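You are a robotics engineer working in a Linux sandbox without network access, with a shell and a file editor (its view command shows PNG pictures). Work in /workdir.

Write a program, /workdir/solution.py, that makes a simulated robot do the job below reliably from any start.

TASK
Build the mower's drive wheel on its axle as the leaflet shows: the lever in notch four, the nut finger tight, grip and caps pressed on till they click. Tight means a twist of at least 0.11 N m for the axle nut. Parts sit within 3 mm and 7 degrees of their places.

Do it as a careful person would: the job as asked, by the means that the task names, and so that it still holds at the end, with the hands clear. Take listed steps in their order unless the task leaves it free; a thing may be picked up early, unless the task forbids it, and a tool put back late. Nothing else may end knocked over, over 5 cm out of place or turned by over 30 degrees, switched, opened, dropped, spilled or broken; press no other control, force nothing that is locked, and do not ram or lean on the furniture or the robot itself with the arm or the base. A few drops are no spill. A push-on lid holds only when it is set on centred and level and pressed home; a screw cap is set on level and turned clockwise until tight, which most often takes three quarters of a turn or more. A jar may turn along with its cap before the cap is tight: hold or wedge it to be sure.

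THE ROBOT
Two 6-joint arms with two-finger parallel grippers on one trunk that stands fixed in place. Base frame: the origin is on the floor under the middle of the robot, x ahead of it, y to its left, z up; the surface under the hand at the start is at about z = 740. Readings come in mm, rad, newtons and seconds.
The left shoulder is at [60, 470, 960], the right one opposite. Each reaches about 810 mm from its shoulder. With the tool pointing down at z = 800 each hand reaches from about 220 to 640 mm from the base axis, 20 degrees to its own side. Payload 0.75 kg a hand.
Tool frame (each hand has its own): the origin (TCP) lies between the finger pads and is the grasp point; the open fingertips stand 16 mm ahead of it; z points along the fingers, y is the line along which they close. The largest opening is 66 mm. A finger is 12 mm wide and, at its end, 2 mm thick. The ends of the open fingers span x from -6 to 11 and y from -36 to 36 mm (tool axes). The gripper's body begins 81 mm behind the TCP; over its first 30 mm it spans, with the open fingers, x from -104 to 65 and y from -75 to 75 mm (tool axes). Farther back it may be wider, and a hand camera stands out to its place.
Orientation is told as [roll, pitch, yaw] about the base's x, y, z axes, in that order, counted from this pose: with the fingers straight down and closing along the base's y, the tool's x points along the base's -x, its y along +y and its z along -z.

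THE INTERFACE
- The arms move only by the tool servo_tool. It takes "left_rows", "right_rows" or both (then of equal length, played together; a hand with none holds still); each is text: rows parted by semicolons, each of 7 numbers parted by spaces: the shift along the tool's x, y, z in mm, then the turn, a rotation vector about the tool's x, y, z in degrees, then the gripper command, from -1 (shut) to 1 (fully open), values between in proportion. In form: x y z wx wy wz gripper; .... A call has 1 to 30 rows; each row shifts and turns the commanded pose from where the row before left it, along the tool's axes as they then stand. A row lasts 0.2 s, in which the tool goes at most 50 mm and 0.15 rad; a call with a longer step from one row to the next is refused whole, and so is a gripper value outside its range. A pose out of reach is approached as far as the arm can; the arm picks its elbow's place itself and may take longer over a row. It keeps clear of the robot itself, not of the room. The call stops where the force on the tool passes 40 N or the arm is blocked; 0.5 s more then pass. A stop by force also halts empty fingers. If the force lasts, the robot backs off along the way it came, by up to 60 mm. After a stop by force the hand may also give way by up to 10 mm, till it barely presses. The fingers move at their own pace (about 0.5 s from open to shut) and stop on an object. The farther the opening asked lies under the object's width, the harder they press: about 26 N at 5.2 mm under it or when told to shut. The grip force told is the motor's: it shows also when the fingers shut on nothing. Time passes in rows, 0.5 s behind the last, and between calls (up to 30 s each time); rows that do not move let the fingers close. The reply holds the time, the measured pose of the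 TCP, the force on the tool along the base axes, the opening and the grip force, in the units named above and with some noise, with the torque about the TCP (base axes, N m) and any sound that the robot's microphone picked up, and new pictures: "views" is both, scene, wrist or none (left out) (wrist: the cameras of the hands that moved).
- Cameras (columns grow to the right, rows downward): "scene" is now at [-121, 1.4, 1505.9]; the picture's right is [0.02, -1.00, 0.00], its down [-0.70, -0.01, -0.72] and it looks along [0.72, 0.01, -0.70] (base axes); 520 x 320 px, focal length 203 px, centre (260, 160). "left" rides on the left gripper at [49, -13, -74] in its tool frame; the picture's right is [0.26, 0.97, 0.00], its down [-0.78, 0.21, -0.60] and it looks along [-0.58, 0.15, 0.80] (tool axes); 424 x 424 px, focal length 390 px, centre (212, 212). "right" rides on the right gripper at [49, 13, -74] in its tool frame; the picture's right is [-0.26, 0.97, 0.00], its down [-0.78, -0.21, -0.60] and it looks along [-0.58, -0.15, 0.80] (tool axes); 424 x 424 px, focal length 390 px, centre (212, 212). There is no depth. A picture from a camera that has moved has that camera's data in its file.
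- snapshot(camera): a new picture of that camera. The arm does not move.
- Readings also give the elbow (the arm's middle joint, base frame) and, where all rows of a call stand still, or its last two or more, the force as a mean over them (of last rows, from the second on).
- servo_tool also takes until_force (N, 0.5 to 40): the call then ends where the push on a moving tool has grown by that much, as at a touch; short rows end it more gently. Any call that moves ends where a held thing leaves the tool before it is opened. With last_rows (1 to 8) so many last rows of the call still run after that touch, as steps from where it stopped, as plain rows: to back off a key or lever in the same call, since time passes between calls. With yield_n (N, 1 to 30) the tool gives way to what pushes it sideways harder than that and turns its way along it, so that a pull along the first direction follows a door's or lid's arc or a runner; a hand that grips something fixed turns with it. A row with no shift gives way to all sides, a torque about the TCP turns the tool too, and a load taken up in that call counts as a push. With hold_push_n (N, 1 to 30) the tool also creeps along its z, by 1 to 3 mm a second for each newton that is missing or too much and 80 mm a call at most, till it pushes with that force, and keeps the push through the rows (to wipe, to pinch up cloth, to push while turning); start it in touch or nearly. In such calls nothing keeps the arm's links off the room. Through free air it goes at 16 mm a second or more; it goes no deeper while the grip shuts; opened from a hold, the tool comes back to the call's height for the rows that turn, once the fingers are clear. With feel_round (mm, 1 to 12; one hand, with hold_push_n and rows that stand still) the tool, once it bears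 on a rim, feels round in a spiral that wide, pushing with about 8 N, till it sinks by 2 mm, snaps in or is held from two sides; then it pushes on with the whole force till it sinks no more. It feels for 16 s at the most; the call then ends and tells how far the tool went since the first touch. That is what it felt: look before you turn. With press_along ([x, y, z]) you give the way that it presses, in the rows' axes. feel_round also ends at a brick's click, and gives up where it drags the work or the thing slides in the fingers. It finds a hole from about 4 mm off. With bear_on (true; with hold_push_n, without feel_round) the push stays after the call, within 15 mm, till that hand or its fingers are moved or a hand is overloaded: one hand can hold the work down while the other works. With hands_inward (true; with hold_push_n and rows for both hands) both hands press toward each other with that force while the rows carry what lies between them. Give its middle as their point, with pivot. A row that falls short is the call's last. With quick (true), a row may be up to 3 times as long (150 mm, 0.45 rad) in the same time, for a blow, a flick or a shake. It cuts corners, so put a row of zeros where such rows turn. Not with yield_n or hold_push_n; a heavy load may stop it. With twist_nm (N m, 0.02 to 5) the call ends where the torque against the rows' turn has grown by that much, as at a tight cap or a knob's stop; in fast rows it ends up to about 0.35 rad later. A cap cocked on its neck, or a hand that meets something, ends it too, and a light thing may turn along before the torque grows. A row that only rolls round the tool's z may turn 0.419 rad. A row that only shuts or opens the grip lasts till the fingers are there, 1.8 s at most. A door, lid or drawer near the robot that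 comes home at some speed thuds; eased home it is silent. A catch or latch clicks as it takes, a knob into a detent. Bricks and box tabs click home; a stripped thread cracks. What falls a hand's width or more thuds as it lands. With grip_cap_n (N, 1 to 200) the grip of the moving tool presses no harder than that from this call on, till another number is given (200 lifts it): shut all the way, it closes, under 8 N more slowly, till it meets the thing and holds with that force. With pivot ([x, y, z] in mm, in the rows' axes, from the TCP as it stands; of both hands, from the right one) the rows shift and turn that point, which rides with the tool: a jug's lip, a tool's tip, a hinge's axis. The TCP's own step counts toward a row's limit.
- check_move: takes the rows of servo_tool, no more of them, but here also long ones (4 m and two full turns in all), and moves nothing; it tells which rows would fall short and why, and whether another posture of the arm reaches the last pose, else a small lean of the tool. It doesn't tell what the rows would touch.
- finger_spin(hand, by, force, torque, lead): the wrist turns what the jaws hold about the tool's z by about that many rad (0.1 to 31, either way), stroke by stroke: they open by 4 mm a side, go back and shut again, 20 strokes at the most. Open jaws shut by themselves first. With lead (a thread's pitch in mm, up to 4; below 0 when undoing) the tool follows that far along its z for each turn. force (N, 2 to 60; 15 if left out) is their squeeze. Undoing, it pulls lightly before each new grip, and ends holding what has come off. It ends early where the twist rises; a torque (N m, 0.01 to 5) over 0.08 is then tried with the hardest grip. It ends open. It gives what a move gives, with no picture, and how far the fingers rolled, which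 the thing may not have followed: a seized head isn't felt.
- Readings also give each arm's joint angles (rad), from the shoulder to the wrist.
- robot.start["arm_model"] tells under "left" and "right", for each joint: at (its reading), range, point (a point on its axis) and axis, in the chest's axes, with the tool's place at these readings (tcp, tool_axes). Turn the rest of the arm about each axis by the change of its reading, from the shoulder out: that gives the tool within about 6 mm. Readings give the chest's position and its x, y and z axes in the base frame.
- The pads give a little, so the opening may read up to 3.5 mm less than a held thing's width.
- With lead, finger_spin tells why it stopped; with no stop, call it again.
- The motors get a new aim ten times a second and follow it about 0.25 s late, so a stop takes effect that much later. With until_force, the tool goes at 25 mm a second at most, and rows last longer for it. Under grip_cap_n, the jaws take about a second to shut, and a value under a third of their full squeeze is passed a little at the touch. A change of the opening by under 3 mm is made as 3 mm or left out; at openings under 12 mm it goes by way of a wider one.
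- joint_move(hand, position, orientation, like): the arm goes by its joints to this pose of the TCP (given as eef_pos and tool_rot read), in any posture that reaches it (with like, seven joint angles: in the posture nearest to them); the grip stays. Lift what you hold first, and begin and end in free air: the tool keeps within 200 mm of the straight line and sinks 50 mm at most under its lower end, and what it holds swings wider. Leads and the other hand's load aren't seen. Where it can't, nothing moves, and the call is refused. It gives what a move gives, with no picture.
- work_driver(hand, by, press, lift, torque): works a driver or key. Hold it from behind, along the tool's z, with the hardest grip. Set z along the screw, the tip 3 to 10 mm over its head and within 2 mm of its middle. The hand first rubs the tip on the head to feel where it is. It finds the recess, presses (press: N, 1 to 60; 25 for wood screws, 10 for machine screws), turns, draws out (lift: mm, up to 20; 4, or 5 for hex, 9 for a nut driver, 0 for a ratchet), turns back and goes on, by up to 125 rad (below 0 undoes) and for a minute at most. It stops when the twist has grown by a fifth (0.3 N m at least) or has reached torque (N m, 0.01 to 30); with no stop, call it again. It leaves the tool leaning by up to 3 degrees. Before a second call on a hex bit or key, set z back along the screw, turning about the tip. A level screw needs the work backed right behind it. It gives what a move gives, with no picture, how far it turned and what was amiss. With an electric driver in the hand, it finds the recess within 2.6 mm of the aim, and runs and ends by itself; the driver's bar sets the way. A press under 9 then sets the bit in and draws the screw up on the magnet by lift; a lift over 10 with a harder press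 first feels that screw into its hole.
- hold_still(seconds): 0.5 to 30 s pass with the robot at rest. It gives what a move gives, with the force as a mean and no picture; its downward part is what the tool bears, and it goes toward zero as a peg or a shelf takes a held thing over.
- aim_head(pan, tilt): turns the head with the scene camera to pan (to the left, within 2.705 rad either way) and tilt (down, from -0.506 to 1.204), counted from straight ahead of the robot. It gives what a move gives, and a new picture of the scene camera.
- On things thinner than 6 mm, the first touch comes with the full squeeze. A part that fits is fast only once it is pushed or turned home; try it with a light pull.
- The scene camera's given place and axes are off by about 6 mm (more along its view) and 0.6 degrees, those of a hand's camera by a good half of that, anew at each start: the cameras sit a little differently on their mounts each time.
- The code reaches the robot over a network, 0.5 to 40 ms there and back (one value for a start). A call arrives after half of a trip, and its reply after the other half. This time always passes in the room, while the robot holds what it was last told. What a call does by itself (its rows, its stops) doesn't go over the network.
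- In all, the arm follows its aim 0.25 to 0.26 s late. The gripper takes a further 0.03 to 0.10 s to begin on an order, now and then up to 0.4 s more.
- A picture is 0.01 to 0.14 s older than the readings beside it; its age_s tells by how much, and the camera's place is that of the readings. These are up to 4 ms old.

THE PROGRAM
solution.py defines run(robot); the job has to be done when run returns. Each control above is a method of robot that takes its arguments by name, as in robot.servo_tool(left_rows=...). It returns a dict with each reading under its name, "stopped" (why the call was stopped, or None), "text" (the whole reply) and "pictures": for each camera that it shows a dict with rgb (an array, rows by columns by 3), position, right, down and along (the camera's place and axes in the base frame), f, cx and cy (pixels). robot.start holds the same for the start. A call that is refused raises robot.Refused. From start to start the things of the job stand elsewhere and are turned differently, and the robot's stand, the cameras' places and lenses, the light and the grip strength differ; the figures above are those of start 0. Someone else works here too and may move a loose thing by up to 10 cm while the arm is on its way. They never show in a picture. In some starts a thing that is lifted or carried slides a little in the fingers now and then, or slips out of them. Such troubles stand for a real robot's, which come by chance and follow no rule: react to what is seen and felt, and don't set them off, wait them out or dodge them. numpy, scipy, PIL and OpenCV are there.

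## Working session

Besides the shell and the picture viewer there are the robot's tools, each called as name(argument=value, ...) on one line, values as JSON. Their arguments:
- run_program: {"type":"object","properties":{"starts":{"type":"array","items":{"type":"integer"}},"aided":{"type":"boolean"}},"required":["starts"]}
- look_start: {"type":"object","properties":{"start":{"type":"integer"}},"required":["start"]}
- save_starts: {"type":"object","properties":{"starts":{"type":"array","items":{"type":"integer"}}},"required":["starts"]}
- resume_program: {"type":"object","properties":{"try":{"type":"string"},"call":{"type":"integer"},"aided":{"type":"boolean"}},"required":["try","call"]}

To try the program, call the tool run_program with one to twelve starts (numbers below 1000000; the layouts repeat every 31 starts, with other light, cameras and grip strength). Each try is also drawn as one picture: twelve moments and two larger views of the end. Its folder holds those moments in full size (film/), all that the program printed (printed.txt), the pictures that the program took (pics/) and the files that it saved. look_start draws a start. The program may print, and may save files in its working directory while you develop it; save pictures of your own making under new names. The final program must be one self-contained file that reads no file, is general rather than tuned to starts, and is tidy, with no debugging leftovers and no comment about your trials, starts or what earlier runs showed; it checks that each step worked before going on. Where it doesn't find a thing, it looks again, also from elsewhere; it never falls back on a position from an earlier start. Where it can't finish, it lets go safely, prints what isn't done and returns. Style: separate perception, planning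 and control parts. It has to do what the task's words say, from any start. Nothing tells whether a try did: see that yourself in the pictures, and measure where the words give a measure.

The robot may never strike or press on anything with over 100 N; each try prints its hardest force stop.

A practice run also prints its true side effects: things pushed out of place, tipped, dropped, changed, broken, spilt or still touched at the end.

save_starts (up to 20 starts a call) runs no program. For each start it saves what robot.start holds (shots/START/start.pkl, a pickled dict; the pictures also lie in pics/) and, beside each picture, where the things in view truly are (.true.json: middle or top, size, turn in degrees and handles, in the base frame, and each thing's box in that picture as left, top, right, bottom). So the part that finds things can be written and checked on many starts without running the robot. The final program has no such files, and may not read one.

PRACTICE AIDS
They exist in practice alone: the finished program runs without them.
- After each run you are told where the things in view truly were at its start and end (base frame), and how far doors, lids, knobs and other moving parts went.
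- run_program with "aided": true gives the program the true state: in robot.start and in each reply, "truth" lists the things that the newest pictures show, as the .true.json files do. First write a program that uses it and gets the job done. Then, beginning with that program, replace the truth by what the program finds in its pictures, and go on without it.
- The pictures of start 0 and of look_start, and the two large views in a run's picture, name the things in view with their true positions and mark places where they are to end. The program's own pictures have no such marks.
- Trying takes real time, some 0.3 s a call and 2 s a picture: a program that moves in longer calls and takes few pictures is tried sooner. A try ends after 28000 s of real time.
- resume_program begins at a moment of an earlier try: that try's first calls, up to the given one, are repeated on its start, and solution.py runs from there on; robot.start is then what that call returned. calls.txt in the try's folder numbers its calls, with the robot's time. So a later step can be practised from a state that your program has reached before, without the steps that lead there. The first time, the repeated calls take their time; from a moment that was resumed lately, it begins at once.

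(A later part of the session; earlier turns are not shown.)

```bash
cd /workdir && sed -n 1,340p src/70_job.py
```

```text
# ====================================================================== control: handling the parts

class Lost(Trouble):
    """A part has to be looked for, beginning at `near`."""

    def __init__(self, message, near):
        super().__init__(message)
        self.near = np.array([near[0], near[1], TABLE])


class Missing(Trouble):
    """A part has been looked for in vain."""


class Hand:
    """An arm while it handles one part."""

    def __init__(self, scout, side, kind):
        self.scout, self.bench, self.rig, self.kind = scout, scout.bench, scout.rig, kind
        self.arm = scout.use(side)
        self.held, self.clearest = None, 0.0

    @property
    def part_pose(self):
        return self.arm.tool @ self.held

    def grips(self):
        return -5 < self.arm.width - self.kind.width < 3.5

    def check_grip(self):
        if not self.grips():
            where, self.held = self.part_pose[:3, 3], None
            raise Lost(f"the {self.kind.name} is not in the fingers, which stand at {self.arm.width:.0f} mm", where)

    def must(self, done):
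        if not done:
            if self.held is not None:
                self.check_grip()
            raise Trouble(f"the {self.arm.side} arm was stopped: {self.arm.stop}")

    def widest(self, tool):
        """The widest opening that there is room for at a pose."""
        for opening in (OPENING, 56, 46):
            if opening > self.kind.width + 12 and clearance(tool[None], *hand_points(opening), self.bench.obstacles())[0] > 5:
                return opening
        return min(OPENING, self.kind.width + 12)

    def lower(self, goal, over):
        """Brings the fingertips down to a pose from `over` above it, and lines them up on the way."""
        arm, tip = self.arm, np.array([3.15, 0, 16.3])
        self.must(arm.slide(shifted(goal, over * UP), 8))
        if over > 14:
            self.must(arm.slide(shifted(goal, 7 * UP), 4))
        arm.line_up(tip, carry(goal, tip), 1.0)
        for _ in range(3):
            self.must(arm.dip(tip, carry(goal, tip)[2]))
            note("    lower", offset(arm.tool, goal)[:3], arm.load)  #D
            if abs(carry(arm.tool, tip)[2] - carry(goal, tip)[2]) < 1.0 or arm.load > 6:
                break

    def take(self, T, tool, floor=TABLE):
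        """Shuts the fingers, with the tool at this pose, on a part that lies at T.

        A flat part on a floor is caught only by fingertips that bear on that floor.
        """
        arm, kind = self.arm, self.kind
        points = hand_points(kind.width)[0]
        lowest = points[np.argmin(carry(tool, points)[:, 2])]
        tool = shifted(tool, max(0, floor + 0.1 - carry(tool, lowest)[2]) * UP)
        arm.set_opening(kind.width + 2 * FINGER_GAP)
        self.lower(tool, max(8, min(25, kind.height - kind.low + 5)))
        if kind.flat and T[2, 3] < floor + 1:
            arm.press(tool, lowest * (1, 0, 1), 8)
            T = shifted(T, (carry(arm.tool, lowest)[2] - floor) * UP)
        self.shut(T)
        note("  shut", kind.name, arm.width, "off", offset(self.held, inverse(tool) @ T) * (1, 1, 1, 57, 57, 57))  #D

    def shut(self, T):
        self.arm.set_opening(0)
        self.held = inverse(self.arm.tool) @ T
        self.held[1, 3] -= carry(self.held, (self.kind.at, 0, self.kind.low))[1]

    def pick(self, part, move):
        arm = self.arm
        hover = shifted(part.pose @ move.frame @ move.grasp, 40 * UP)
        arm.opening = self.widest(hover)
        self.scout.travel(arm, arm.linkage.joints(hover), picture=True)
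        if not self.bench.confirm(part, arm.view(), 22):
            self.bench.remove(part)
            raise Lost(f"the {self.kind.name} is not where it was", part.middle)
        part.failed_grasps.append((arm.side, hover[:3, :3]))
        self.take(part.pose @ move.frame, part.pose @ move.frame @ move.grasp, TABLE + part.rest.floor)
        self.bench.remove(part, taken=self.grips())
        self.check_grip()
        self.must(arm.slide(shifted(arm.tool, 7 * UP), 3, free=False))
        self.must(arm.slide(shifted(arm.tool, 30 * UP), 8, picture=True))
        self.look()

    def look(self):
        """Sees how the part sits in the fingers now."""
        self.check_grip()
        view = self.arm.view()
        fit = fit_held(view, self.kind, view.tool @ self.held, [(FIXTURE, self.bench.fixture.pose)])
        note("  held", round(fit.support, 2), fit.count, self.arm.width, offset(inverse(view.tool) @ fit.pose, self.held) * (1, 1, 1, 57, 57, 57))  #D
        show(view, [(self.kind.shape, fit.pose), (FIXTURE, self.bench.fixture.pose)])  #D
        keep('held', view, self.kind, view.tool @ self.held, self.bench, self.rig)  #D
        self.clearest = max(self.clearest, fit.support)
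        if fit.support > 0.35:
            self.held = inverse(view.tool) @ fit.pose
        elif fit.support < 0.6 * self.clearest:
            raise Trouble(f"the {self.kind.name} no longer shows where it was in the fingers")
        return view

    def bring(self, target, lift):
        """Carries the part to `lift` above the target; returns the target as it is turned to suit the arm."""
        for _ in range(3):
            turned = best_turn(self.arm.linkage, self.kind, target, self.held, self.bench.obstacles(), lift)
            if turned is None:
                raise Trouble(f"the {self.kind.name} sits askew in the fingers")
            before, arm = self.held, self.arm
            over = shifted(turned, lift * UP) @ inverse(self.held)
            climb = over[2, 3] - arm.tool[2, 3]
            if self.kind is WHEEL and climb > 10 and held_out(arm.linkage, over) > held_out(arm.linkage, arm.tool):
                self.rise(climb + 5)
            try:
                self.scout.travel(arm, arm.linkage.joints(over), held_points(self.kind, self.held), picture=True)
            finally:
                self.check_grip()
            view = self.look()
            change = offset(self.held, before)
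            if norm(change[:3]) < 4 and angle_between(self.held[:3, 2], before[:3, 2]) < 0.07:
                break
        if not self.kind.keyed:
            turned = turned @ pose(R=turn_z(rotvec(turned[:3, :3].T @ self.part_pose[:3, :3])[2]))
        return turned, view

    def release(self):
        self.arm.set_opening(self.kind.width + 8)
        self.held = None

    def rise(self, by):
        self.must(self.arm.slide(shifted(self.arm.tool, by * UP), 8))

    def rise_over(self, height):
        """Goes straight up till the fingers, and what they hold, are above this height."""
        points = hand_points(self.arm.opening)[0] if self.held is None else held_points(self.kind, self.held)
        self.rise(max(5, TABLE + height - carry(self.arm.tool, points)[:, 2].min()))

    def set_down(self, target, rest):
        """Puts the part on the table, to be taken anew."""
        arm = self.arm
        goal = self.bring(target, 25)[0] @ inverse(self.held)
        self.must(arm.slide(shifted(goal, 5 * UP), 6))
        self.must(arm.slide(shifted(goal, -1.5 * UP), 2.5, free=False))
        place = self.part_pose
        arm.relax()
        self.release()
        self.rise(40)
        arm.opening = self.widest(arm.tool)
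        arm.play([], 2, picture=True)
        part = Part(rest, place if rest.frame[2, 2] > 0.5 else pose(
            carry(place, (0, 0, self.kind.height / 2)), turn_z(math.atan2(place[1, 2], place[0, 2]))))
        self.bench.parts.append(part)
        if not self.bench.confirm(part, arm.view(), 22):
            self.bench.remove(part)
            raise Lost(f"the {self.kind.name} is not where it was put", part.middle)

    def back_off(self):
        """Frees the hand after something went wrong; what it holds goes back on the table."""
        self.arm.relax()
        if self.held is None or not self.grips():
            self.held = None
            self.arm.set_opening(max(self.arm.width, self.kind.width) + 8)
            self.rise_over(AXLE_TOP + 10)
            return
        self.rise_over(AXLE_TOP + 10)
        self.look()
        kind = LEVER if self.kind is LEVER_BY_POST else self.kind
        for rest in [upright(kind)] + [on_side(kind)] * (kind is GRIP):
            place = spare_place(self.arm.linkage, self.bench, rest, self.held)
            if place is not None:
                self.set_down(place, rest)
                return
        raise Trouble(f"there is nowhere to put the {self.kind.name}")

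    def let_go(self):
        """Lowers what the hand holds till it bears on something, free table if that can be; returns the place."""
        arm = self.arm
        arm.relax()
        if self.held is not None and self.part_pose[2, 3] > TABLE + AXLE_TOP:
            plain = grasp(self.kind, 0.0, 0.15)
            place = spare_place(arm.linkage, self.bench, upright(self.kind), inverse(plain))
            if place is not None:
                with suppress(Trouble):
                    self.scout.travel(arm, arm.linkage.joints(shifted(place @ plain, 60 * UP)), held_points(self.kind, self.held))
        for _ in range(40 * (self.held is not None)):
            before = arm.tool[2, 3]
            if not arm.slide(shifted(arm.tool, -8 * UP), 3, free=False) or arm.tool[2, 3] > before - 2.5:
                break
        place = arm.tool[:3, 3]
        arm.relax()
        self.release()
        arm.slide(shifted(arm.tool, 50 * UP), 8)
        return place


class Fitter(Hand):
    """An arm while it builds in the part of one step. Heights count from the table."""

    def __init__(self, scout, side, step):
        super().__init__(scout, side, step.kind)
        self.step, self.seat = step, None

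    @property
    def height(self):
        return self.part_pose[2, 3] - TABLE

    @property
    def home(self):
        return self.step.seat[2, 3]

    def tool_for(self, height, turn=0.0):
        """The tool's pose with the part on its shaft's axis at this height."""
        return shifted(self.seat @ pose(R=turn_z(turn)), (height - self.home) * UP) @ inverse(self.held)

    def report(self, tag):  #D
        note("  " + tag, round(self.height, 1), offset(self.part_pose, self.seat) * (1, 1, 1, 57, 57, 57), np.array(self.rig.reading[self.arm.side + "_contact_force"]), self.arm.width, self.rig.reading["clock"])  #D
        peek(self)  #D

    def approach(self):
        """Brings the part over its shaft."""
        bench, step = self.bench, self.step
        seat, view = self.bring(bench.fixture.pose @ bench.seat(step), step.depth + 18)
        fixture = bench.sight_fixture(view, step, [(self.kind.shape, view.tool @ self.held)])
        self.seat = pose(carry(fixture, bench.seat(step)[:3, 3]), seat[:3, :3])
        self.must(self.arm.slide(self.tool_for(step.ledges[0] + 9), 4))

    def retake(self, tool):
        """Takes a part that is on its shaft but not in its seat, and frees it."""
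        arm, bench, step = self.arm, self.bench, self.step
        T = levelled(bench.fixture.pose @ bench.built[step])
        arm.opening = self.kind.width + 2 * FINGER_GAP
        self.scout.travel(arm, arm.linkage.joints(shifted(tool, max(25, TABLE + step.ledges[0] + 10 - T[2, 3]) * UP)))
        self.take(T, tool)
        self.look()
        del bench.built[step]
        self.seat = bench.fixture.pose @ bench.seat(step)
        if not self.kind.keyed:
            self.seat = pose(self.seat[:3, 3], T[:3, :3])
        elif abs(wrap(heading(self.seat) - heading(self.part_pose))) > 0.5:
            raise Trouble(f"the {self.kind.name} is turned far from its place")
        if step.key and self.height < step.key + 3:
            self.must(arm.slide(shifted(arm.tool, (step.key + 3 - self.height) * UP), 3, free=False))
        self.wiggle(self.height + 3, 0.05 if self.kind.keyed else 0.3)
        self.look()

    def pass_ledge(self, ledge):
        """Lowers the part past a ledge: by sight first, then by feel."""
        arm, free = self.arm, ledge == self.step.ledges[0]
        turn = (lambda: wrap(heading(self.seat) - heading(self.part_pose))) if self.kind.keyed else None
        for attempt in range(6):
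            if self.height < ledge - 1.8:
                return
            if attempt:
                self.must(arm.slide(self.tool_for(ledge + 7), 4, free=False, picture=True))
                self.look()
            self.must(arm.slide(self.tool_for(ledge + 3.5), 4, free=free))
            arm.line_up(self.held[:3, 3], (*self.seat[:2, 3], TABLE + ledge), 0.6, turn, rounds=6 if free else 2)
            self.must(arm.dip(self.held[:3, 3], TABLE + ledge - 4, free=False))
            self.report("dipped %d" % ledge)  #D
            if self.height > ledge - 1.8:
                self.must(arm.slide(self.tool_for(ledge - 3), 1.5, free=False))
                self.report("slid")  #D
            if self.height > ledge - 1.8 and attempt:
                arm.feel(2 + 0.5 * attempt)
                self.look()
                self.report("felt")  #D
        if self.height > ledge - 1.8:
            raise Trouble(f"the {self.kind.name} does not go onto its shaft")

    def wiggle(self, height, angle):
        """Turns the part to and fro while it bears lightly on its way to this height."""
        start = self.height
        turns = angle * np.sin(np.linspace(0, 1.5 * TURN, 25)[1:]) * np.linspace(1, 0.6, 24)
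        heights = np.interp(range(24), (0, 3, 23), (start, height, height))
        self.must(self.arm.follow(self.arm.linkage.joints(np.array(list(map(self.tool_for, heights, turns))), LEAST_BEND), free=False))
        self.report("wiggled")  #D

    def thread(self):
        """Takes the part down its shaft, as far as it goes without force."""
        arm, step = self.arm, self.step
        for ledge in step.ledges:
            self.pass_ledge(ledge)
        if step.key:
            if self.height > step.key + 2:
                self.must(arm.slide(self.tool_for(step.key + 1), 4, free=False))
            self.wiggle(max(self.home, min(self.height, step.key) - 2.5), 0.05)
        goal, stalls = self.home + step.short, 0
        while self.height > goal + 1 and stalls < 2:
            before = self.height
            if stalls and not self.kind.keyed:
                self.wiggle(max(goal - 1.5, before - 6), 0.15)
            else:
                self.must(arm.slide(self.tool_for(max(goal - 1.5, before - 8)), 3, free=False))
                self.report("down")  #D
            stalls = stalls + 1 if self.height > before - 2.5 else 0

    def fit_on(self):
        """Takes the held part from over its shaft as far down as it goes, and the hand away."""
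        step, bench = self.step, self.bench
        self.thread()
        if self.kind.keyed and self.height > step.key + 10:
            raise Trouble(f"the {self.kind.name} sticks {self.height - self.home:.0f} mm above its seat")
        if self.kind is WHEEL:
            self.arm.press(self.tool_for(self.height), self.held[:3, 3], 20)
        self.arm.relax()
        self.pass_ledge(step.ledges[-1])
        height, turn = self.height, heading(self.part_pose) - heading(bench.fixture.pose)
        self.release()
        bench.built[step] = pose((*bench.seat(step)[:2, 3], height), turn_z(turn))
        self.rise_over(max(step.ledges[0], height + self.kind.height) + 10)


class Tamper(Hand):
    """An arm while it presses a part home with its fingertips."""

    def __init__(self, scout, side, step):
        super().__init__(scout, side, step.kind)
        self.step = step

    def get_over(self, axes, tip):
        """Brings the fingertips over the part; returns the middle of its top and the level way to the axle."""
        arm, bench, step = self.arm, self.bench, self.step
        top = np.r_[bench.seat(step)[:2, 3], bench.built[step][2, 3] + self.kind.height]
        over = np.r_[top[:2], max(top[2] + 20, step.ledges[0] + 10)]
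        arm.opening = self.kind.width + 8 if step.tamp else 0
        self.scout.travel(arm, arm.linkage.joints(pose(carry(bench.fixture.pose, over), axes) @ pose(-tip)), picture=True)
        fixture = bench.sight_fixture(arm.view(), step)
```

```bash
cd /workdir && sed -n 341,680p src/70_job.py
```

```text
        return carry(fixture, top), fixture[:3, :3] @ unit(-top * (1, 1, 0))

    def press_home(self, axes, tip):
        """The grip sits beyond the plate's edge, so it is pressed toward the axle too, lest the lever tips."""
        arm, step, clicks = self.arm, self.step, self.rig.clicks
        top, inward = self.get_over(axes, tip)
        inward = inward * (self.kind is GRIP)
        tool = pose(top + 2 * inward, axes) @ pose(-tip)
        above = 4 + self.kind.radius * math.sin(tilt_of(self.bench.built[step]))
        self.must(arm.slide(shifted(tool, (above + 6) * UP), 6))
        self.must(arm.slide(shifted(tool, above * UP), 3))
        arm.line_up(tip, carry(tool, tip), 0.7)
        if carry(arm.tool, tip)[2] < top[2] + above - 2.5:
            self.must(arm.dip(tip, top[2] + above))
        arm.set_opening(step.tamp)
        if arm.width > step.tamp + 3:
            raise Trouble(f"the fingers have caught the {self.kind.name} instead of coming down on it")
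        for _ in range(12):
            before = carry(arm.tool, tip)[2]
            self.must(arm.slide(shifted(tool, (before - 6 - top[2]) * UP), 3, free=False))
            note("  tamp", carry(arm.tool, tip) - top, arm.load, arm.width, arm.side, "lean", round(57 * math.asin(tool[2, 0])))  #D
            if arm.load > 4.5 or carry(arm.tool, tip)[2] > before - 1.5:
                break
        arm.press(tool, tip, 35, lambda: self.rig.clicks > clicks, 0.4 * inward - UP)
        note("  tamped", carry(arm.tool, tip)[2] - self.kind.height - TABLE, step.seat[2, 3])  #D
        arm.relax()
        self.rise(4)
        if step.tamp:
            arm.set_opening(self.kind.width + 8)
        self.rise_over(max(step.ledges[0], step.seat[2, 3] + self.kind.height) + 10)


class Screwer(Hand):
    """An arm while it turns the nut down, stroke by stroke. Headings fall as the nut turns clockwise."""

    PROOF, FIRM = 0.15, 0.24

    def __init__(self, scout, step, sweep):
        super().__init__(scout, sweep.side, NUT)
        self.step, self.sweep = step, sweep
        self.nut = levelled(self.bench.fixture.pose @ self.bench.built[step])
        self.grasp = grasp(NUT, 0.0, sweep.lean)

    @property
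    def height(self):
        return self.nut[2, 3] - TABLE

    @property
    def turn(self):
        """The heading of the tool, counted as the sweep counts it."""
        middle = (self.sweep.first + self.sweep.last) / 2
        return middle + wrap(heading(self.arm.tool @ inverse(self.grasp)) - middle)

    def tool_at(self, turn, rise=0.0):
        return pose(self.nut[:3, 3] + rise * UP, turn_z(turn)) @ self.grasp

    def swing_to(self, goal, rises, pace, **options):
        """Swings the tool round the axle, while its height over the nut goes from the one rise to the other."""
        start = self.turn
        tools = [self.tool_at(start + (goal - start) * share, np.interp(share, (0, 1), rises))
                 for share in eased(abs(goal - start), pace)]
        return self.arm.follow(self.arm.linkage.joints(np.array(tools), LEAST_BEND), **options)

    def see_nut(self, trust):
        """Takes the nut's turn from the picture, and its place with this much trust."""
        view = self.arm.view()
        fit = fit_nut(view, self.nut, self.bench.bodies(self.step))
        note("    nut", round(fit.support, 2), fit.count, offset(fit.pose, self.nut) * (1, 1, 1, 57, 57, 57), fit.pose[2, 3] - TABLE)  #D
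        show(view, [(NUT.shape, fit.pose)])  #D
        truth(self.rig, NUT.name)  #D
        if fit.support > DOUBTFUL:
            turn = heading(self.nut) + wrap(heading(fit.pose) - heading(self.nut), FLAT)
            self.nut = pose(self.nut[:3, 3] + trust * (fit.pose - self.nut)[:3, 3], turn_z(turn))
        self.bench.built[self.step] = inverse(self.bench.fixture.pose) @ self.nut

    def flat_before(self, turn):
        """The nearest heading, not beyond this one by much, at which the fingers lie on the nut's flats."""
        return min(turn, turn + 0.2 - (turn + 0.2 - heading(self.nut)) % FLAT)

    def get_over(self):
        arm, bench = self.arm, self.bench
        arm.opening = Sweep.OPENING
        self.scout.travel(arm, arm.linkage.joints(self.tool_at(self.flat_before(self.sweep.first), 24)), picture=True)
        self.nut[:2, 3] = bench.sight_fixture(arm.view(), self.step)[:2, 3]
        self.see_nut(0.5)
        self.must(self.swing_to(self.flat_before(self.sweep.first), (24, 14), 0.14))

    def take_flats(self):
        arm, tip = self.arm, fingertip(self.sweep.lean)[0]
        start = self.flat_before(self.sweep.first)
        rise = carry(arm.tool, tip)[2] - carry(self.tool_at(start), tip)[2]
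        self.must(self.swing_to(start, (rise, max(rise, 1.0) if rise > 5 else 1.0), 0.14))
        for spare in (0, 1.5, 3):
            goal = self.tool_at(start, spare)
            if rise > 5 or spare or norm((carry(arm.tool, tip) - carry(goal, tip))[:2]) > 2:
                self.lower(goal, 8 if rise > 5 else 3)
            elif carry(arm.tool, tip)[2] > carry(goal, tip)[2] + 1:
                self.must(arm.dip(tip, carry(goal, tip)[2]))
            arm.set_opening(0)
            if self.grips():
                return
            arm.set_opening(Sweep.OPENING)
        raise Trouble("the fingers do not get hold of the nut on the axle")

    def stroke(self, most, pace, twist):
        """Turns the nut by `most`, or till the sweep ends or the twist is reached.

        Returns how far the picture shows it to have turned, and whether it held the twist.
        """
        arm, start, was = self.arm, self.turn, heading(self.nut)
        angle, drop = min(most, start - self.sweep.last), THREAD_PITCH / TURN
        self.swing_to(start - angle, (-2.5, -2.5 - drop * angle), pace, free=False, twist_nm=twist)
        turned, stop = max(0.0, start - self.turn), arm.stop
        note("  stroke", round(57.3 * start), round(57.3 * turned), twist, self.rig.reading[arm.side + "_wrist_torque"], np.array(self.rig.reading[arm.side + "_contact_force"]), arm.width, self.height)  #D
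        arm.relax()
        arm.opening = Sweep.OPENING
        arm.play([], 3, picture=True)
        self.nut = pose(self.nut[:3, 3] - drop * turned * UP, turn_z(start - turned))
        self.see_nut(0.35)
        return turned - (turned + 0.35 + heading(self.nut) - was) % FLAT + 0.35, "torque" in (stop or "")

    def tighten(self):
        """Whether the nut has come to stand fast against a twist that is more than enough.

        The last strokes are short, so that a nut which stays behind doesn't look like one that has turned.
        """
        self.get_over()
        proven, stands, last_stretch, top = False, 0, 0.0, self.height
        for count in range(80):
            self.take_flats()
            nearly_home = self.height < self.step.seat[2, 3] + 1.6
            if proven or stands or last_stretch > 1.5 * TURN:
                advance, held = self.stroke(0.55, 0.04, self.FIRM if proven else self.PROOF)
            else:
                advance, held = self.stroke(TURN, 0.08 if nearly_home else 0.13, self.PROOF)
            proven = nearly_home and (held or proven and advance < 0.4)
            stands = stands + 1 if advance < 0.15 else 0
            last_stretch += advance * nearly_home
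            note("    advance", round(57.3 * advance), stands, proven)  #D
            if stands >= (2 if proven else 4) or count == 14 and self.height > top - 2.5:
                break
        self.rise_over(AXLE_TOP + 12)
        return proven and stands >= 2


# ====================================================================== the job

def misfit(step, seat, found):
    """What is wrong with how a part sits; None if nothing is."""
    if found[2, 3] - seat[2, 3] > 2.5:
        return f"stands {found[2, 3] - seat[2, 3]:.0f} mm above its seat"
    if tilt_of(found) > 0.09:
        return "sits cocked"
    if step.kind.keyed and abs(wrap(heading(found) - heading(seat))) > 0.08:
        return "is turned from its place"
    return None


def can_be_driven(step, found):
    """Whether a part is so far on its shaft that pressing or screwing takes it home."""
    if step.tight or step.kind is NUT:
        return found[2, 3] < step.ledges[-1] - 1.5 and tilt_of(found) < (0.35 if step.tight else 0.15)
    return step.tamp is not None


class Job:
    """Takes the leaflet's steps in their order, and checks each before it goes on."""

    def __init__(self, robot):
        self.rig = Rig(robot)
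        self.scout, self.hand = Scout(self.rig), None
        self.linkages = [arm.linkage for arm in self.rig.arms.values()]

    @property
    def bench(self):
        return self.scout.bench

    def survey(self):
        self.scout.find_fixture()
        self.scout.hunt(self.scout.calibrate("left") + self.scout.calibrate("right"))

    def plan(self, step, parts, keep_off=()):
        plans = [(part, next_move(self.linkages, self.bench, part, step, keep_off)) for part in parts]
        plans = [(part, move) for part, move in plans if move]
        if not parts:
            raise Missing(f"the {step.kind.name} is not found")
        if not plans:
            raise Trouble(f"there is no way to take the {step.kind.name}")
        part, move = min(plans, key=lambda plan: plan[1].cost)
        note(step.kind.name, move.side, "cost", round(move.cost, 1), "lean", np.degrees(math.asin(move.grasp[2, 0])).round(), "via", None if move.rest is None else move.target[:3, 3])  #D
        return part, move

    def shift(self, part, move):
        self.hand = Hand(self.scout, move.side, move.hold)
        self.hand.pick(part, move)
        self.hand.set_down(move.target, move.rest)

    def clear_way(self, step, *stops):
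        """Moves aside the parts that this step's part would cover or hem in, at its seat or at other poses."""
        bench = self.bench
        coming = [bulk.placed(T) for T in (bench.fixture.pose @ bench.seat(step), *stops) for bulk in step.kind.bulk]
        for part in list(bench.parts):
            if part.kind is not step.kind and in_the_way(self.linkages, bench, part, coming):
                later = next(later for later in STEPS if later.kind is part.kind and later not in bench.built)
                self.shift(*self.plan(later, [part], coming))

    def fetch(self, step):
        """Brings a step's part over its shaft, by way of other places on the table if need be."""
        self.clear_way(step)
        for _ in range(4):
            part, move = self.plan(step, [part for part in self.bench.parts if part.kind is step.kind])
            if move.rest is None:
                self.hand = Fitter(self.scout, move.side, step)
                self.hand.pick(part, move)
                self.hand.approach()
                return
            if step.kind is WHEEL:
                self.clear_way(step, move.target)
            self.shift(part, move)
        raise Trouble(f"the {step.kind.name} does not come within reach of its seat")

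    def retake(self, step, tried):
        choice = second_grasp(self.linkages, self.bench, step, tried)
        if choice is None:
            raise Trouble(f"there is no way to take the {step.kind.name} on its shaft")
        self.hand = Fitter(self.scout, choice[0], step)
        self.hand.retake(choice[1])

    def tamp(self, step):
        choice = tamping_pose(self.linkages, self.bench, step, self.scout.busy)
        if choice is None:
            raise Trouble(f"there is no way to press the {step.kind.name}")
        self.hand = Tamper(self.scout, choice[0], step)
        self.hand.press_home(*choice[1:])

    def screw(self, step, tried):
        sweep = best_sweep(self.linkages, self.bench, step, tried)
        if sweep is None:
            raise Trouble("there is no way to turn the nut")
        note("  sweep", sweep.side, np.degrees([sweep.lean, sweep.first, sweep.last]))  #D
        tried.append(sweep)
        self.hand = Screwer(self.scout, step, sweep)
        return self.hand.tighten()

    def free_hand(self):
        """Gets the working hand empty and clear; returns the place where a part was lost on the way, if any."""
        hand, self.hand, near = self.hand, None, None
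        for _ in range(3 * (hand is not None)):
            try:
                hand.back_off()
                return near
            except Lost as lost:
                near = lost.near
            except Trouble as trouble:
                print(trouble)
        return hand and np.r_[hand.let_go()[:2], TABLE]

    def recover(self, step, troubles):
        """Frees the hand, and finds again whatever is no longer known to be anywhere.

        The more has gone wrong, the more it takes to believe that the part is on its shaft.
        """
        bench, near, views = self.bench, self.free_hand(), []
        near = getattr(troubles[-1], "near", None) if near is None else near
        seat = carry(bench.fixture.pose, bench.seat(step)[:3, 3] * (1, 1, 0))
        if step in bench.built or step.kind in bench.missing() and (near is None or norm(near - seat) < 40):
            views = self.scout.inspect(step, min(SURE, DOUBTFUL + 0.05 * len(troubles)))
        if bench.missing():
            self.scout.hunt(views, seat if near is None else near)

    def build(self, step):
        """Works at one step till its part is seen in its seat, and has clicked or is tight if it is to."""
        bench, clicks = self.bench, self.rig.clicks
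        closings, sweeps, troubles, drives = [], [], [], 0
        for _ in range(12):
            try:
                self.hand = None
                if step not in bench.built:
                    self.fetch(step)
                elif drives >= 3 or not can_be_driven(step, bench.built[step]):
                    self.retake(step, closings)
                if self.hand:
                    closings.append(self.hand.arm.tool[:3, 1])
                    self.hand.fit_on()
                    drives = 0
                drives += 1
                fast = step.kind is not NUT or self.screw(step, sweeps)
                if step.tamp is not None and (drives > 1 or step.tight and not (step.clicks and self.rig.clicks > clicks)):
                    self.tamp(step)
                self.hand = None
                self.scout.inspect(step, FAINT + 0.05)
                if step not in bench.built:
                    raise Trouble(f"the {step.kind.name} does not show on its shaft")
                fault = misfit(step, bench.seat(step), bench.built[step])
                if not fault and step.clicks and self.rig.clicks == clicks and drives < 3:
                    fault = "has not clicked"
                if not fault and fast:
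                    bench.built[step] = pose(bench.seat(step)[:3, 3], turn_z(heading(bench.built[step])))
                    return
                print(f"the {step.kind.name} {fault or 'is not tight yet'}")
            except Trouble as trouble:
                print(trouble)
                troubles.append(trouble)
                if sum(isinstance(trouble, Missing) for trouble in troubles) > 2:
                    raise
                with suppress(Trouble):
                    self.recover(step, troubles)
        raise Trouble(f"the {step.kind.name} could not be seated")

    def withdraw(self):
        """Lets go of whatever is held, and takes the hands away."""
        with suppress(Trouble, self.rig.robot.Refused):
            self.free_hand()
        with suppress(Trouble, self.rig.robot.Refused):
            self.scout.use(None)


def run(robot):
    #F job, left = Job(robot), list(STEPS)
    job = resumed(robot) or Job(robot)  #D
    left = [step for step in STEPS[:LAST] if not job.bench or step not in job.bench.built]  #D
    try:
        if not job.bench:  #D
            job.survey()  #D
        #F job.survey()
        while left:
            job.hand = None  #D
            checkpoint(job, left[0].kind.name)  #D
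            job.build(left[0])
            left.pop(0)
    except (Trouble, robot.Refused) as trouble:
        print(f"Stopping: {trouble}")
    job.withdraw()
    print("Not done: " + ", ".join(step.kind.name for step in left) if left else "The wheel is built.")
```

```bash
cd /workdir && cat src/30_find.py src/35_bench.py
```

```text
# ====================================================================== perception: finding things

FAINT, DOUBTFUL, SURE = 0.33, 0.45, 0.62


def chroma(rgb):
    """Red and blue against green, which shadows leave nearly unchanged."""
    logs = np.log(rgb.astype(np.float32) + 4)
    return logs[..., (0, 2)] - logs[..., 1:2]


def spot_fixture(view):
    """The fixture's rough pose in a picture of the scene camera, by its red plate; None if it doesn't show."""
    cell, half = 4.0, 36
    x, y = np.meshgrid(np.arange(120, 850, cell), np.arange(-600, 600, cell))
    red = sample(chroma(view.rgb), view.project(np.stack([x, y, np.full_like(x, TABLE + PLATE_TOP)], -1)))[..., 0]
    red = np.clip((red - np.median(red) - 0.1) / 0.25, 0, 1).astype(np.float32)
    foot, best = np.array(FOOT), (0.5, None)
    for angle in np.radians(np.arange(0, 360, 4)):
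        plate, below = np.zeros((2, 2 * half + 1, 2 * half + 1), np.uint8)
        for mask, outline in ((plate, PLATE), (below, foot)):
            cv2.fillPoly(mask, [np.round(outline @ turn_z(angle)[:2, :2].T / cell + half).astype(np.int32)], 1)
        around = cv2.dilate(plate | below, np.ones((7, 7), np.uint8)) - (plate | below)
        score = cv2.filter2D(red, -1, plate / plate.sum() - around / around.sum())
        at = np.unravel_index(np.argmax(score), score.shape)
        if score[at] > best[0]:
            best = score[at], pose([x[at], y[at], TABLE], turn_z(angle))
    return best[1]


def fit_fixture(view, T, reach):
    """The fixture's pose in a hand's picture, where it shows up to `reach` pixels from T."""
    fits = []
    for angle in (0, -0.07, 0.07) if reach > 30 else (0,):
        start = seek(view, FIXTURE, nudged(T, np.r_[0, 0, 0, 0, 0, angle]), reach)
        fits.append(fit_edges(view, FIXTURE, start, weights(10, 10, 10, 0.05, 0.05, 0.05), reaches=(9, 6, 4, 3, 2, 1.5)))
    return max(fits, key=lambda fit: fit.support)


class Overhead:
    """A hand's picture laid flat as if seen from straight above, in cells of 1 mm, to search it for outlines."""

    SPAN, BORDER, UNSEEN = 460, 150, 0.1

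    def __init__(self, view):
        self.view, self.levels = view, {}
        self.corner = view.on_level(view.centre, TABLE)[:2] - self.SPAN / 2

    def maps(self, level):
        level = 4 * round(level / 4)
        if level not in self.levels:
            x, y = np.meshgrid(*(start + np.arange(self.SPAN) for start in self.corner))
            pixels = self.view.project(np.stack([x, y, np.full_like(x, TABLE + level)], -1))
            maps = edge_maps(sample(self.view.tone, pixels))
            maps[:, sample(self.view.openness, pixels) < 5] = self.UNSEEN
            self.levels[level] = np.pad(maps, ((0, 0), (self.BORDER,) * 2, (self.BORDER,) * 2),
                                        constant_values=self.UNSEEN)
        return self.levels[level]

    def places(self, rest, count, least=0.22):
        """The poses at which the picture matches the part's outline best."""
        maps, scores, outlines = self.maps(rest.level), [], outlines_of(rest)
        for _, cells, ways in outlines:
            scores.append(sum(maps[way, y:y + self.SPAN:2, x:x + self.SPAN:2]
                              for (x, y), way in zip(cells + self.BORDER, ways)) / len(ways))
        score, turn = np.max(scores, axis=0), np.argmax(scores, axis=0)
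        found = []
        while len(found) < count and score.max() > least:
            y, x = np.unravel_index(np.argmax(score), score.shape)
            found.append(pose([*(self.corner + (2 * x, 2 * y)), TABLE], turn_z(outlines[turn[y, x]][0])))
            cv2.circle(score, (int(x), int(y)), int(rest.kind.radius), 0, -1)
        return found


@cache
def outlines_of(rest):
    """For each of a part's distinct turns: the cells of its outline from above, and their normals' directions."""
    eye = np.array([0.1, 0, 5000])
    points, tangents = rest.shape.edges(np.eye(4), eye, 1.0)
    shown = np.isinf(rest.shape.hit(np.eye(4), points, unit(eye - points)))
    shown &= (abs(points[:, 2] - rest.level) < 4.5) & (abs(tangents[:, 2]) < 0.9)
    thin = np.flatnonzero(shown)[::1 + shown.sum() // 90]
    points, normals = points[thin], np.cross(tangents[thin], UP)
    arc_step = 9.0 if rest.kind.wide else 3.0
    count = max(1, math.ceil(rest.period * np.linalg.norm(points[:, :2], axis=1).max() / arc_step))
    return [(angle, np.round(points @ turn_z(angle).T)[:, :2].astype(int), direction_bins(normals @ turn_z(angle).T))
            for angle in np.arange(count) * rest.period / count]


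def table_tint(view):
    tints = chroma(view.rgb[::4, ::4])[view.openness[::4, ::4] > 3]
    green = tints[(tints[:, 0] < -0.06) & (tints[:, 1] < 0.05)]
    return np.median(green, axis=0) if len(green) > 300 else np.array([-0.35, -0.18])


def shows_table(view, points):
    """Which points show the table's green, and which of them are in the open at all."""
    pixels = view.project(points)
    tint = chroma(sample(view.rgb, pixels)) - table_tint(view)
    in_open = sample(view.openness, pixels) > 4
    return in_open & (abs(tint) < (0.16, 0.2)).all(-1), in_open


def covered_colours(view, kind, T, bodies=()):
    """The colours of some of the pixels that a part would cover."""
    pixels = np.clip(view.project(carry(T, kind.shape.edges(T, view.eye, 3.0)[0])), 0, view.size)
    pixels = np.transpose(grid(*np.linspace(pixels.min(0), pixels.max(0), 24).T))
    rays = view.rays(pixels)
    depth = kind.shape.hit(T, view.eye, rays)
    shown = np.isfinite(depth) & (sample(view.openness, pixels) > 2)
    for shape, place in bodies:
        shown &= shape.hit(place, view.eye, rays) > depth - 1
    return sample(view.rgb, pixels)[shown]


def off_colour(view, kind, T):
    """How far the colour of the pixels that a part would cover is from the part's."""
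    colours = covered_colours(view, kind, T)
    if len(colours) < 10:
        return 1.0
    tint = chroma(colours.mean(0)) - table_tint(view)
    least, most = np.reshape(kind.tint, (2, 2)).T
    return norm(tint - np.clip(tint, least, most))


def seal_evidence(view, kind, T, bodies):
    """Rings on one axle have much the same edges; but a bearing shows its red seal, and the steel washer hides it."""
    telling = kind is BEARING or kind is STEEL_WASHER and T[2, 3] < TABLE + SHOULDER + 2.5
    colours = covered_colours(view, kind, T, bodies) if telling else []
    if len(colours) < 10:
        return 0.0
    red = np.mean(chroma(colours)[:, 0] - table_tint(view)[0] > 0.7)
    return np.interp(red, (0.03, 0.18), (-0.3, 0)) if kind is BEARING else np.interp(red, (0.08, 0.2), (0.1, -0.2))


def turned_to_hole(view, T):
    """The shield at T, turned to where the picture shows its outer hole; None if that doesn't show."""
    angles, turns = np.radians(np.arange(0, 360, 15)), np.radians(np.arange(0, 360, 1.5))
    outward = np.c_[np.cos(angles), np.sin(angles), 0 * angles]
    poses = T @ pose(R=turn_z(turns))
    points = carry(poses, 10.45 * outward + (SHAFT_X, 0, 2)).reshape(-1, 3)
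    tangents = (np.cross(UP, outward) @ np.swapaxes(poses[:, :3, :3], 1, 2)).reshape(-1, 3)
    pixels = view.project(points)
    u, v = np.clip(pixels, 0, view.size - 1).astype(int).T
    match = view.edge_maps[direction_bins(view.normals(points, tangents)), v, u] * (view.openness[v, u] > 2)
    match = match.reshape(len(turns), -1).mean(1)
    best = np.argmax(match)
    rival = match[abs(wrap(turns - turns[best])) > 0.3].max()
    note("    hole", round(match[best], 2), round(rival, 2), round(57.3 * wrap(turns[best])))  #D
    return poses[best] if match[best] > max(0.2, 1.6 * rival) else None


def green_around(view, rest, T):
    """The share of a part's near surroundings that shows the table."""
    points = carry(T, footprint(rest.bulk, 9, 8.0))
    points = points[np.min([bulk.placed(T).gaps(points) for bulk in rest.bulk], axis=0) > 5]
    green, in_open = shows_table(view, points[view.unhidden(points, [(rest.shape, T)])])
    return (green.sum() + 2) / (in_open.sum() + 2)


@dataclass(eq=False)
class Find:
    """A part as one picture shows it."""
    rest: Rest
    view: HandView
    fit: Fit
    score: float = 0.0

    def is_like(self, other):
        return other.rest is self.rest and norm((other.fit.pose - self.fit.pose)[:3, 3]) < 10

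    @property
    def bulk(self):
        return [bulk.placed(self.fit.pose) for bulk in self.rest.bulk]


def examine(view, rest, T, reach=5, bodies=(), least_share=0.7):
    """How well a picture bears out a part lying within `reach` pixels of T."""
    seen, top = (carry(place, rest.level * UP) for place in (seek(view, rest.shape, T, reach, bodies, stride=1), T))
    start = shifted(T, view.on_level(view.project(seen), top[2]) - top)
    refine = partial(fit_edges, view, rest.shape, prior=weights(3, 3, 1, 0.01, 0.01, 0.15), bodies=bodies,
                     reaches=(5, 3, 2, 1.5) if rest.kind.wide else (2.5, 1.5))
    fit = refine(start)
    if fit.support < FAINT:
        return Find(rest, view, fit)
    turned = turned_to_hole(view, fit.pose) if rest.kind is SHIELD else fit.pose
    if rest.kind is SHIELD and turned is not None:
        fit = refine(turned)
    score = (fit.support - off_colour(view, rest.kind, fit.pose @ rest.frame)
             - 0.5 * max(0, least_share - share_in_sight(view, rest.shape, fit.pose, bodies))
             - (0.05 if rest.floor else 0.5 * max(0, 0.5 - green_around(view, rest, fit.pose))))
    return Find(rest, view, fit, score if turned is not None else min(score, DOUBTFUL + 0.06))


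def search(view, rests):
    overhead = Overhead(view)
    finds = [examine(view, rest, T) for rest in rests for T in overhead.places(rest, 2 if rest.kind.wide else 5)]
    return [find for find in finds if find.score > DOUBTFUL]


def has_room(find, taken):
    """Whether a find keeps off the room already taken; one that is raised must also have something under it."""
    floor = find.rest.floor
    below, level, above = (min(bulk.gaps(carry(find.fit.pose, (floor + rise) * UP)) for bulk in taken) for rise in (-1, 0, 9))
    return below < 0 and above > 4 if floor else level > 4


def best_finds(finds, wanted, taken):
    """The best finds of the wanted kinds that keep off each other and off the room already taken."""
    chosen, wanted, taken = [], list(wanted), list(taken)
    for find in sorted(finds, key=lambda find: -find.score - 0.15 * find.rest.kind.wide):
        if find.rest.kind in wanted and has_room(find, taken):
            chosen.append(find)
            wanted.remove(find.rest.kind)
            taken += find.bulk
    return chosen


# ====================================================================== perception: what is where

class Part:
    """A loose part."""

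    def __init__(self, rest, T):
        self.kind, self.rest = rest.kind, rest
        self.mark = Mark(pose((*T[:2, 3], TABLE), turn_z(heading(T))))
        self.failed_grasps = []

    @property
    def pose(self):
        return self.mark.pose @ self.rest.frame

    @property
    def lying(self):
        return bool(self.rest.frame[2, 2] < 0.5)

    @property
    def middle(self):
        return carry(self.mark.pose, (0, 0, self.rest.level))

    @property
    def bulk(self):
        return [bulk.placed(self.mark.pose) for bulk in self.rest.bulk]


class Bench:
    """The fixture with what is built on it, the loose parts, and the stretch of table known to be there.

    `built` holds, for each step whose part is on its shaft, that part's pose in the fixture's frame.
    """

    CELL = 20.0

    def __init__(self, gauges, fixture):
        self.survey = Survey(gauges)
        self.fixture = Mark(fixture, weights(15, 15, 0.1, 0.0005, 0.0005, 0.1))
        self.parts, self.stands, self.built = [], [], {}
        x, y = grid(np.arange(-210, 291, self.CELL), np.arange(-520, 521, self.CELL))
        cells = fixture[:3, 3] + np.c_[x, y, 0 * x]
        self.cells = cells[np.min([bulk.gaps(cells) for bulk in self.obstacles()], axis=0) > 0]
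        self.is_table = np.zeros(len(self.cells), bool)

    def obstacles(self, *without):
        """The room that everything takes, but for some parts or steps."""
        frame = self.fixture.pose
        bulks = OWN_STAND + [bulk.placed(frame) for bulk in FIXTURE_BULK + SURROUNDINGS]
        bulks += [bulk.placed(frame @ T) for step, T in self.built.items() if step not in without
                  for bulk in step.kind.bulk]
        return bulks + [bulk for part in self.parts + self.stands if part not in without for bulk in part.bulk]

    def assembly(self, *without):
        """The built parts as bodies that may hide something."""
        return [(step.kind.shape, self.fixture.pose @ T) for step, T in self.built.items() if step not in without]

    def bodies(self, without=None):
        return [(FIXTURE, self.fixture.pose), *self.assembly(without),
                *((part.rest.shape, part.mark.pose) for part in self.parts if part is not without
                  and part.kind.height > 30)]

    def missing(self):
        kinds = [step.kind for step in STEPS if step not in self.built]
        for part in self.parts:
            if part.kind in kinds:
                kinds.remove(part.kind)
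        return kinds

    def seat(self, step):
        """A step's seat in the fixture's frame; the grip goes where the lever has truly come to lie."""
        if step.kind is GRIP:
            return pose((*carry(self.built[STEPS[0]], (LEVER_POST, 0, 0))[:2], step.seat[2, 3]))
        return step.seat

    def sight_fixture(self, view, at_work, in_hand=()):
        """The fixture's pose as this picture has it; once the wheel is home and hides it, the wheel tells."""
        wheel = [step for step in self.built if step.kind is WHEEL and step is not at_work]
        shape = Shape(*FIXTURE.solids, *(Placed(WHEEL.shape, self.built[step]) for step in wheel))
        fit = fit_edges(view, shape, self.fixture.pose, weights(0.5, 0.5, 0.3, 0.002, 0.002, 0.003),
                        bodies=[*self.assembly(*wheel), *in_hand])
        note("  fixture", round(fit.support, 2), fit.count, offset(fit.pose, self.fixture.pose) * (1, 1, 1, 57, 57, 57))  #D
        return fit.pose if fit.support > 0.5 and fit.count > 60 else self.fixture.pose

    def note_table(self, view):
        self.is_table |= shows_table(view, self.cells)[0] & in_good_sight(view.camera, view, self.cells)

    def note(self, part, find):
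        self.survey.add(find.view, part.mark, find.fit, min(80, 2 * part.kind.radius))

    def admit(self, find, others=()):
        part = Part(find.rest, find.fit.pose)
        self.parts.append(part)
        for other in {find, *others}:
            gap = offset(other.fit.pose, find.fit.pose)
            if other.rest is find.rest and norm(gap[:3]) < 5 and (abs(gap[5]) < 0.1 or not find.rest.period):
                self.note(part, other)
        self.is_table |= np.min([bulk.gaps(self.cells) for bulk in part.bulk], axis=0) < self.CELL
        return part

    def remove(self, part, taken=False):
        self.parts.remove(part)
        if part.rest.stays and taken:
            self.stands.append(part)

    def confirm(self, part, view, reach=8):
        """Whether the picture shows the part where it was; if so, the picture refines its place."""
        find = examine(view, part.rest, part.mark.pose, reach, self.bodies(part), least_share=0.2)
        note('  confirm', round(find.fit.support, 2), round(find.score, 2), offset(find.fit.pose, part.mark.pose)[:3])  #D
        show(view, [(part.rest.shape, find.fit.pose)])  #D
        moved = offset(find.fit.pose, part.mark.pose)
        if find.score < np.interp(norm(moved[:3]), (2, 4), (FAINT, DOUBTFUL + 0.05)):
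            return False
        if part.kind.keyed and abs(moved[5]) > 0.2:
            return False
        self.note(part, find)
        self.survey.solve()
        return True


def in_good_sight(camera, view, cells):
    """Which cells of the table a camera at this pose shows well, if its fingers stand as in `view`."""
    local = carry(inverse(camera), cells)
    depth, away = np.maximum(local[:, 2], 1), np.linalg.norm(local, axis=1)
    open_by = sample(view.openness, local[:, :2] / depth[:, None] * view.focal + view.centre)
    return (open_by > 18 * view.focal / depth) & (away < 430) & (camera[2, 3] - TABLE > 0.64 * away)


def fit_held(view, kind, expected, bodies=()):
    """The pose of a part in the fingers; it may have slid, or tipped about the line on which they close."""
    frame = block_diag(*[view.tool[:3, :3]] * 2)
    prior = frame @ weights(1.2, 0.6, 1.2, 0.015, 0.03, 0.015) @ frame.T
    pivot = view.tool @ pose((3, 0, 14))
    own_turn = np.r_[0, 0, 0, expected[:3, 2]]
    if kind.period and kind is not NUT:
        prior -= 0.98 * np.outer(prior @ own_turn, prior @ own_turn) / (own_turn @ prior @ own_turn)
    best = fit_edges(view, kind.shape, expected, prior, bodies=bodies, reaches=(8, 5, 3, 2, 1.5))
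    for enough, tips in ((SURE, [0, -8, 8, -18, 18, -30, 30]), (DOUBTFUL, [-42, 42, -54, 54, -66, 66, -80, 80])):
        for tip in np.radians(tips if best.support < enough else []):
            start = seek(view, kind.shape, pivot @ pose(R=turn_y(tip)) @ inverse(pivot) @ expected, 30, bodies)
            fit = fit_edges(view, kind.shape, start, prior / 9, bodies=bodies)
            if fit.support > best.support + 0.04:
                best = fit
    return best


def fit_built(view, kind, seat, highest, bodies):
    """The pose of a part that is on its shaft, anywhere from its seat up to `highest` above it, level or cocked."""
    turns = np.arange(4) * kind.period / 4 if kind.period and not kind.keyed else [0.0]
    rises, best = np.arange(0, highest + 1, 2.0), Fit(seat)
    level = [[shifted(seat, rise * UP) @ pose(R=turn_z(turn)) for turn in turns] for rise in rises]
    middle = pose(kind.height * UP * (0.9 if kind is WHEEL else 0.5))
    angles = [0.11] if kind.wide else [0.25] + [0.8] * kind.flat
    tilts = [middle @ pose(R=rotation((*axis, 0))) @ inverse(middle) for angle in angles for axis in arc(angle, 0, 315, 8)]
    cocked = [[shifted(seat, rise * UP) @ tilt for tilt in tilts] for rise in rises[1::2]]
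    for groups, spread, handicap in ((level, 0.4, 0), (cocked, 1.2, 0.07)):
        prior = weights(spread, spread, 3, 0.06, 0.06, 0.1)
        for starts in groups:
            if best.support > SURE + 0.08 - handicap:
                break
            for start in starts:
                fit = fit_edges(view, kind.shape, start, prior, bodies=bodies,
                                reaches=(9, 6, 3, 1.5) if kind.wide and handicap else (4, 2.5, 1.5))
                if fit.support - handicap > best.support + 0.02:
                    best = replace(fit, support=fit.support - handicap)
    return best


def fit_nut(view, T, bodies):
    """The pose of the nut, level on its thread at about T and turned any way."""
    fits = [fit_edges(view, NUT.shape, T @ pose(R=turn_z(turn)), weights(0.5, 0.5, 0.8, 0.003, 0.003, 0.2),
                      bodies=bodies) for turn in (0, FLAT / 3, -FLAT / 3)]
    return max(fits, key=lambda fit: fit.support)
```

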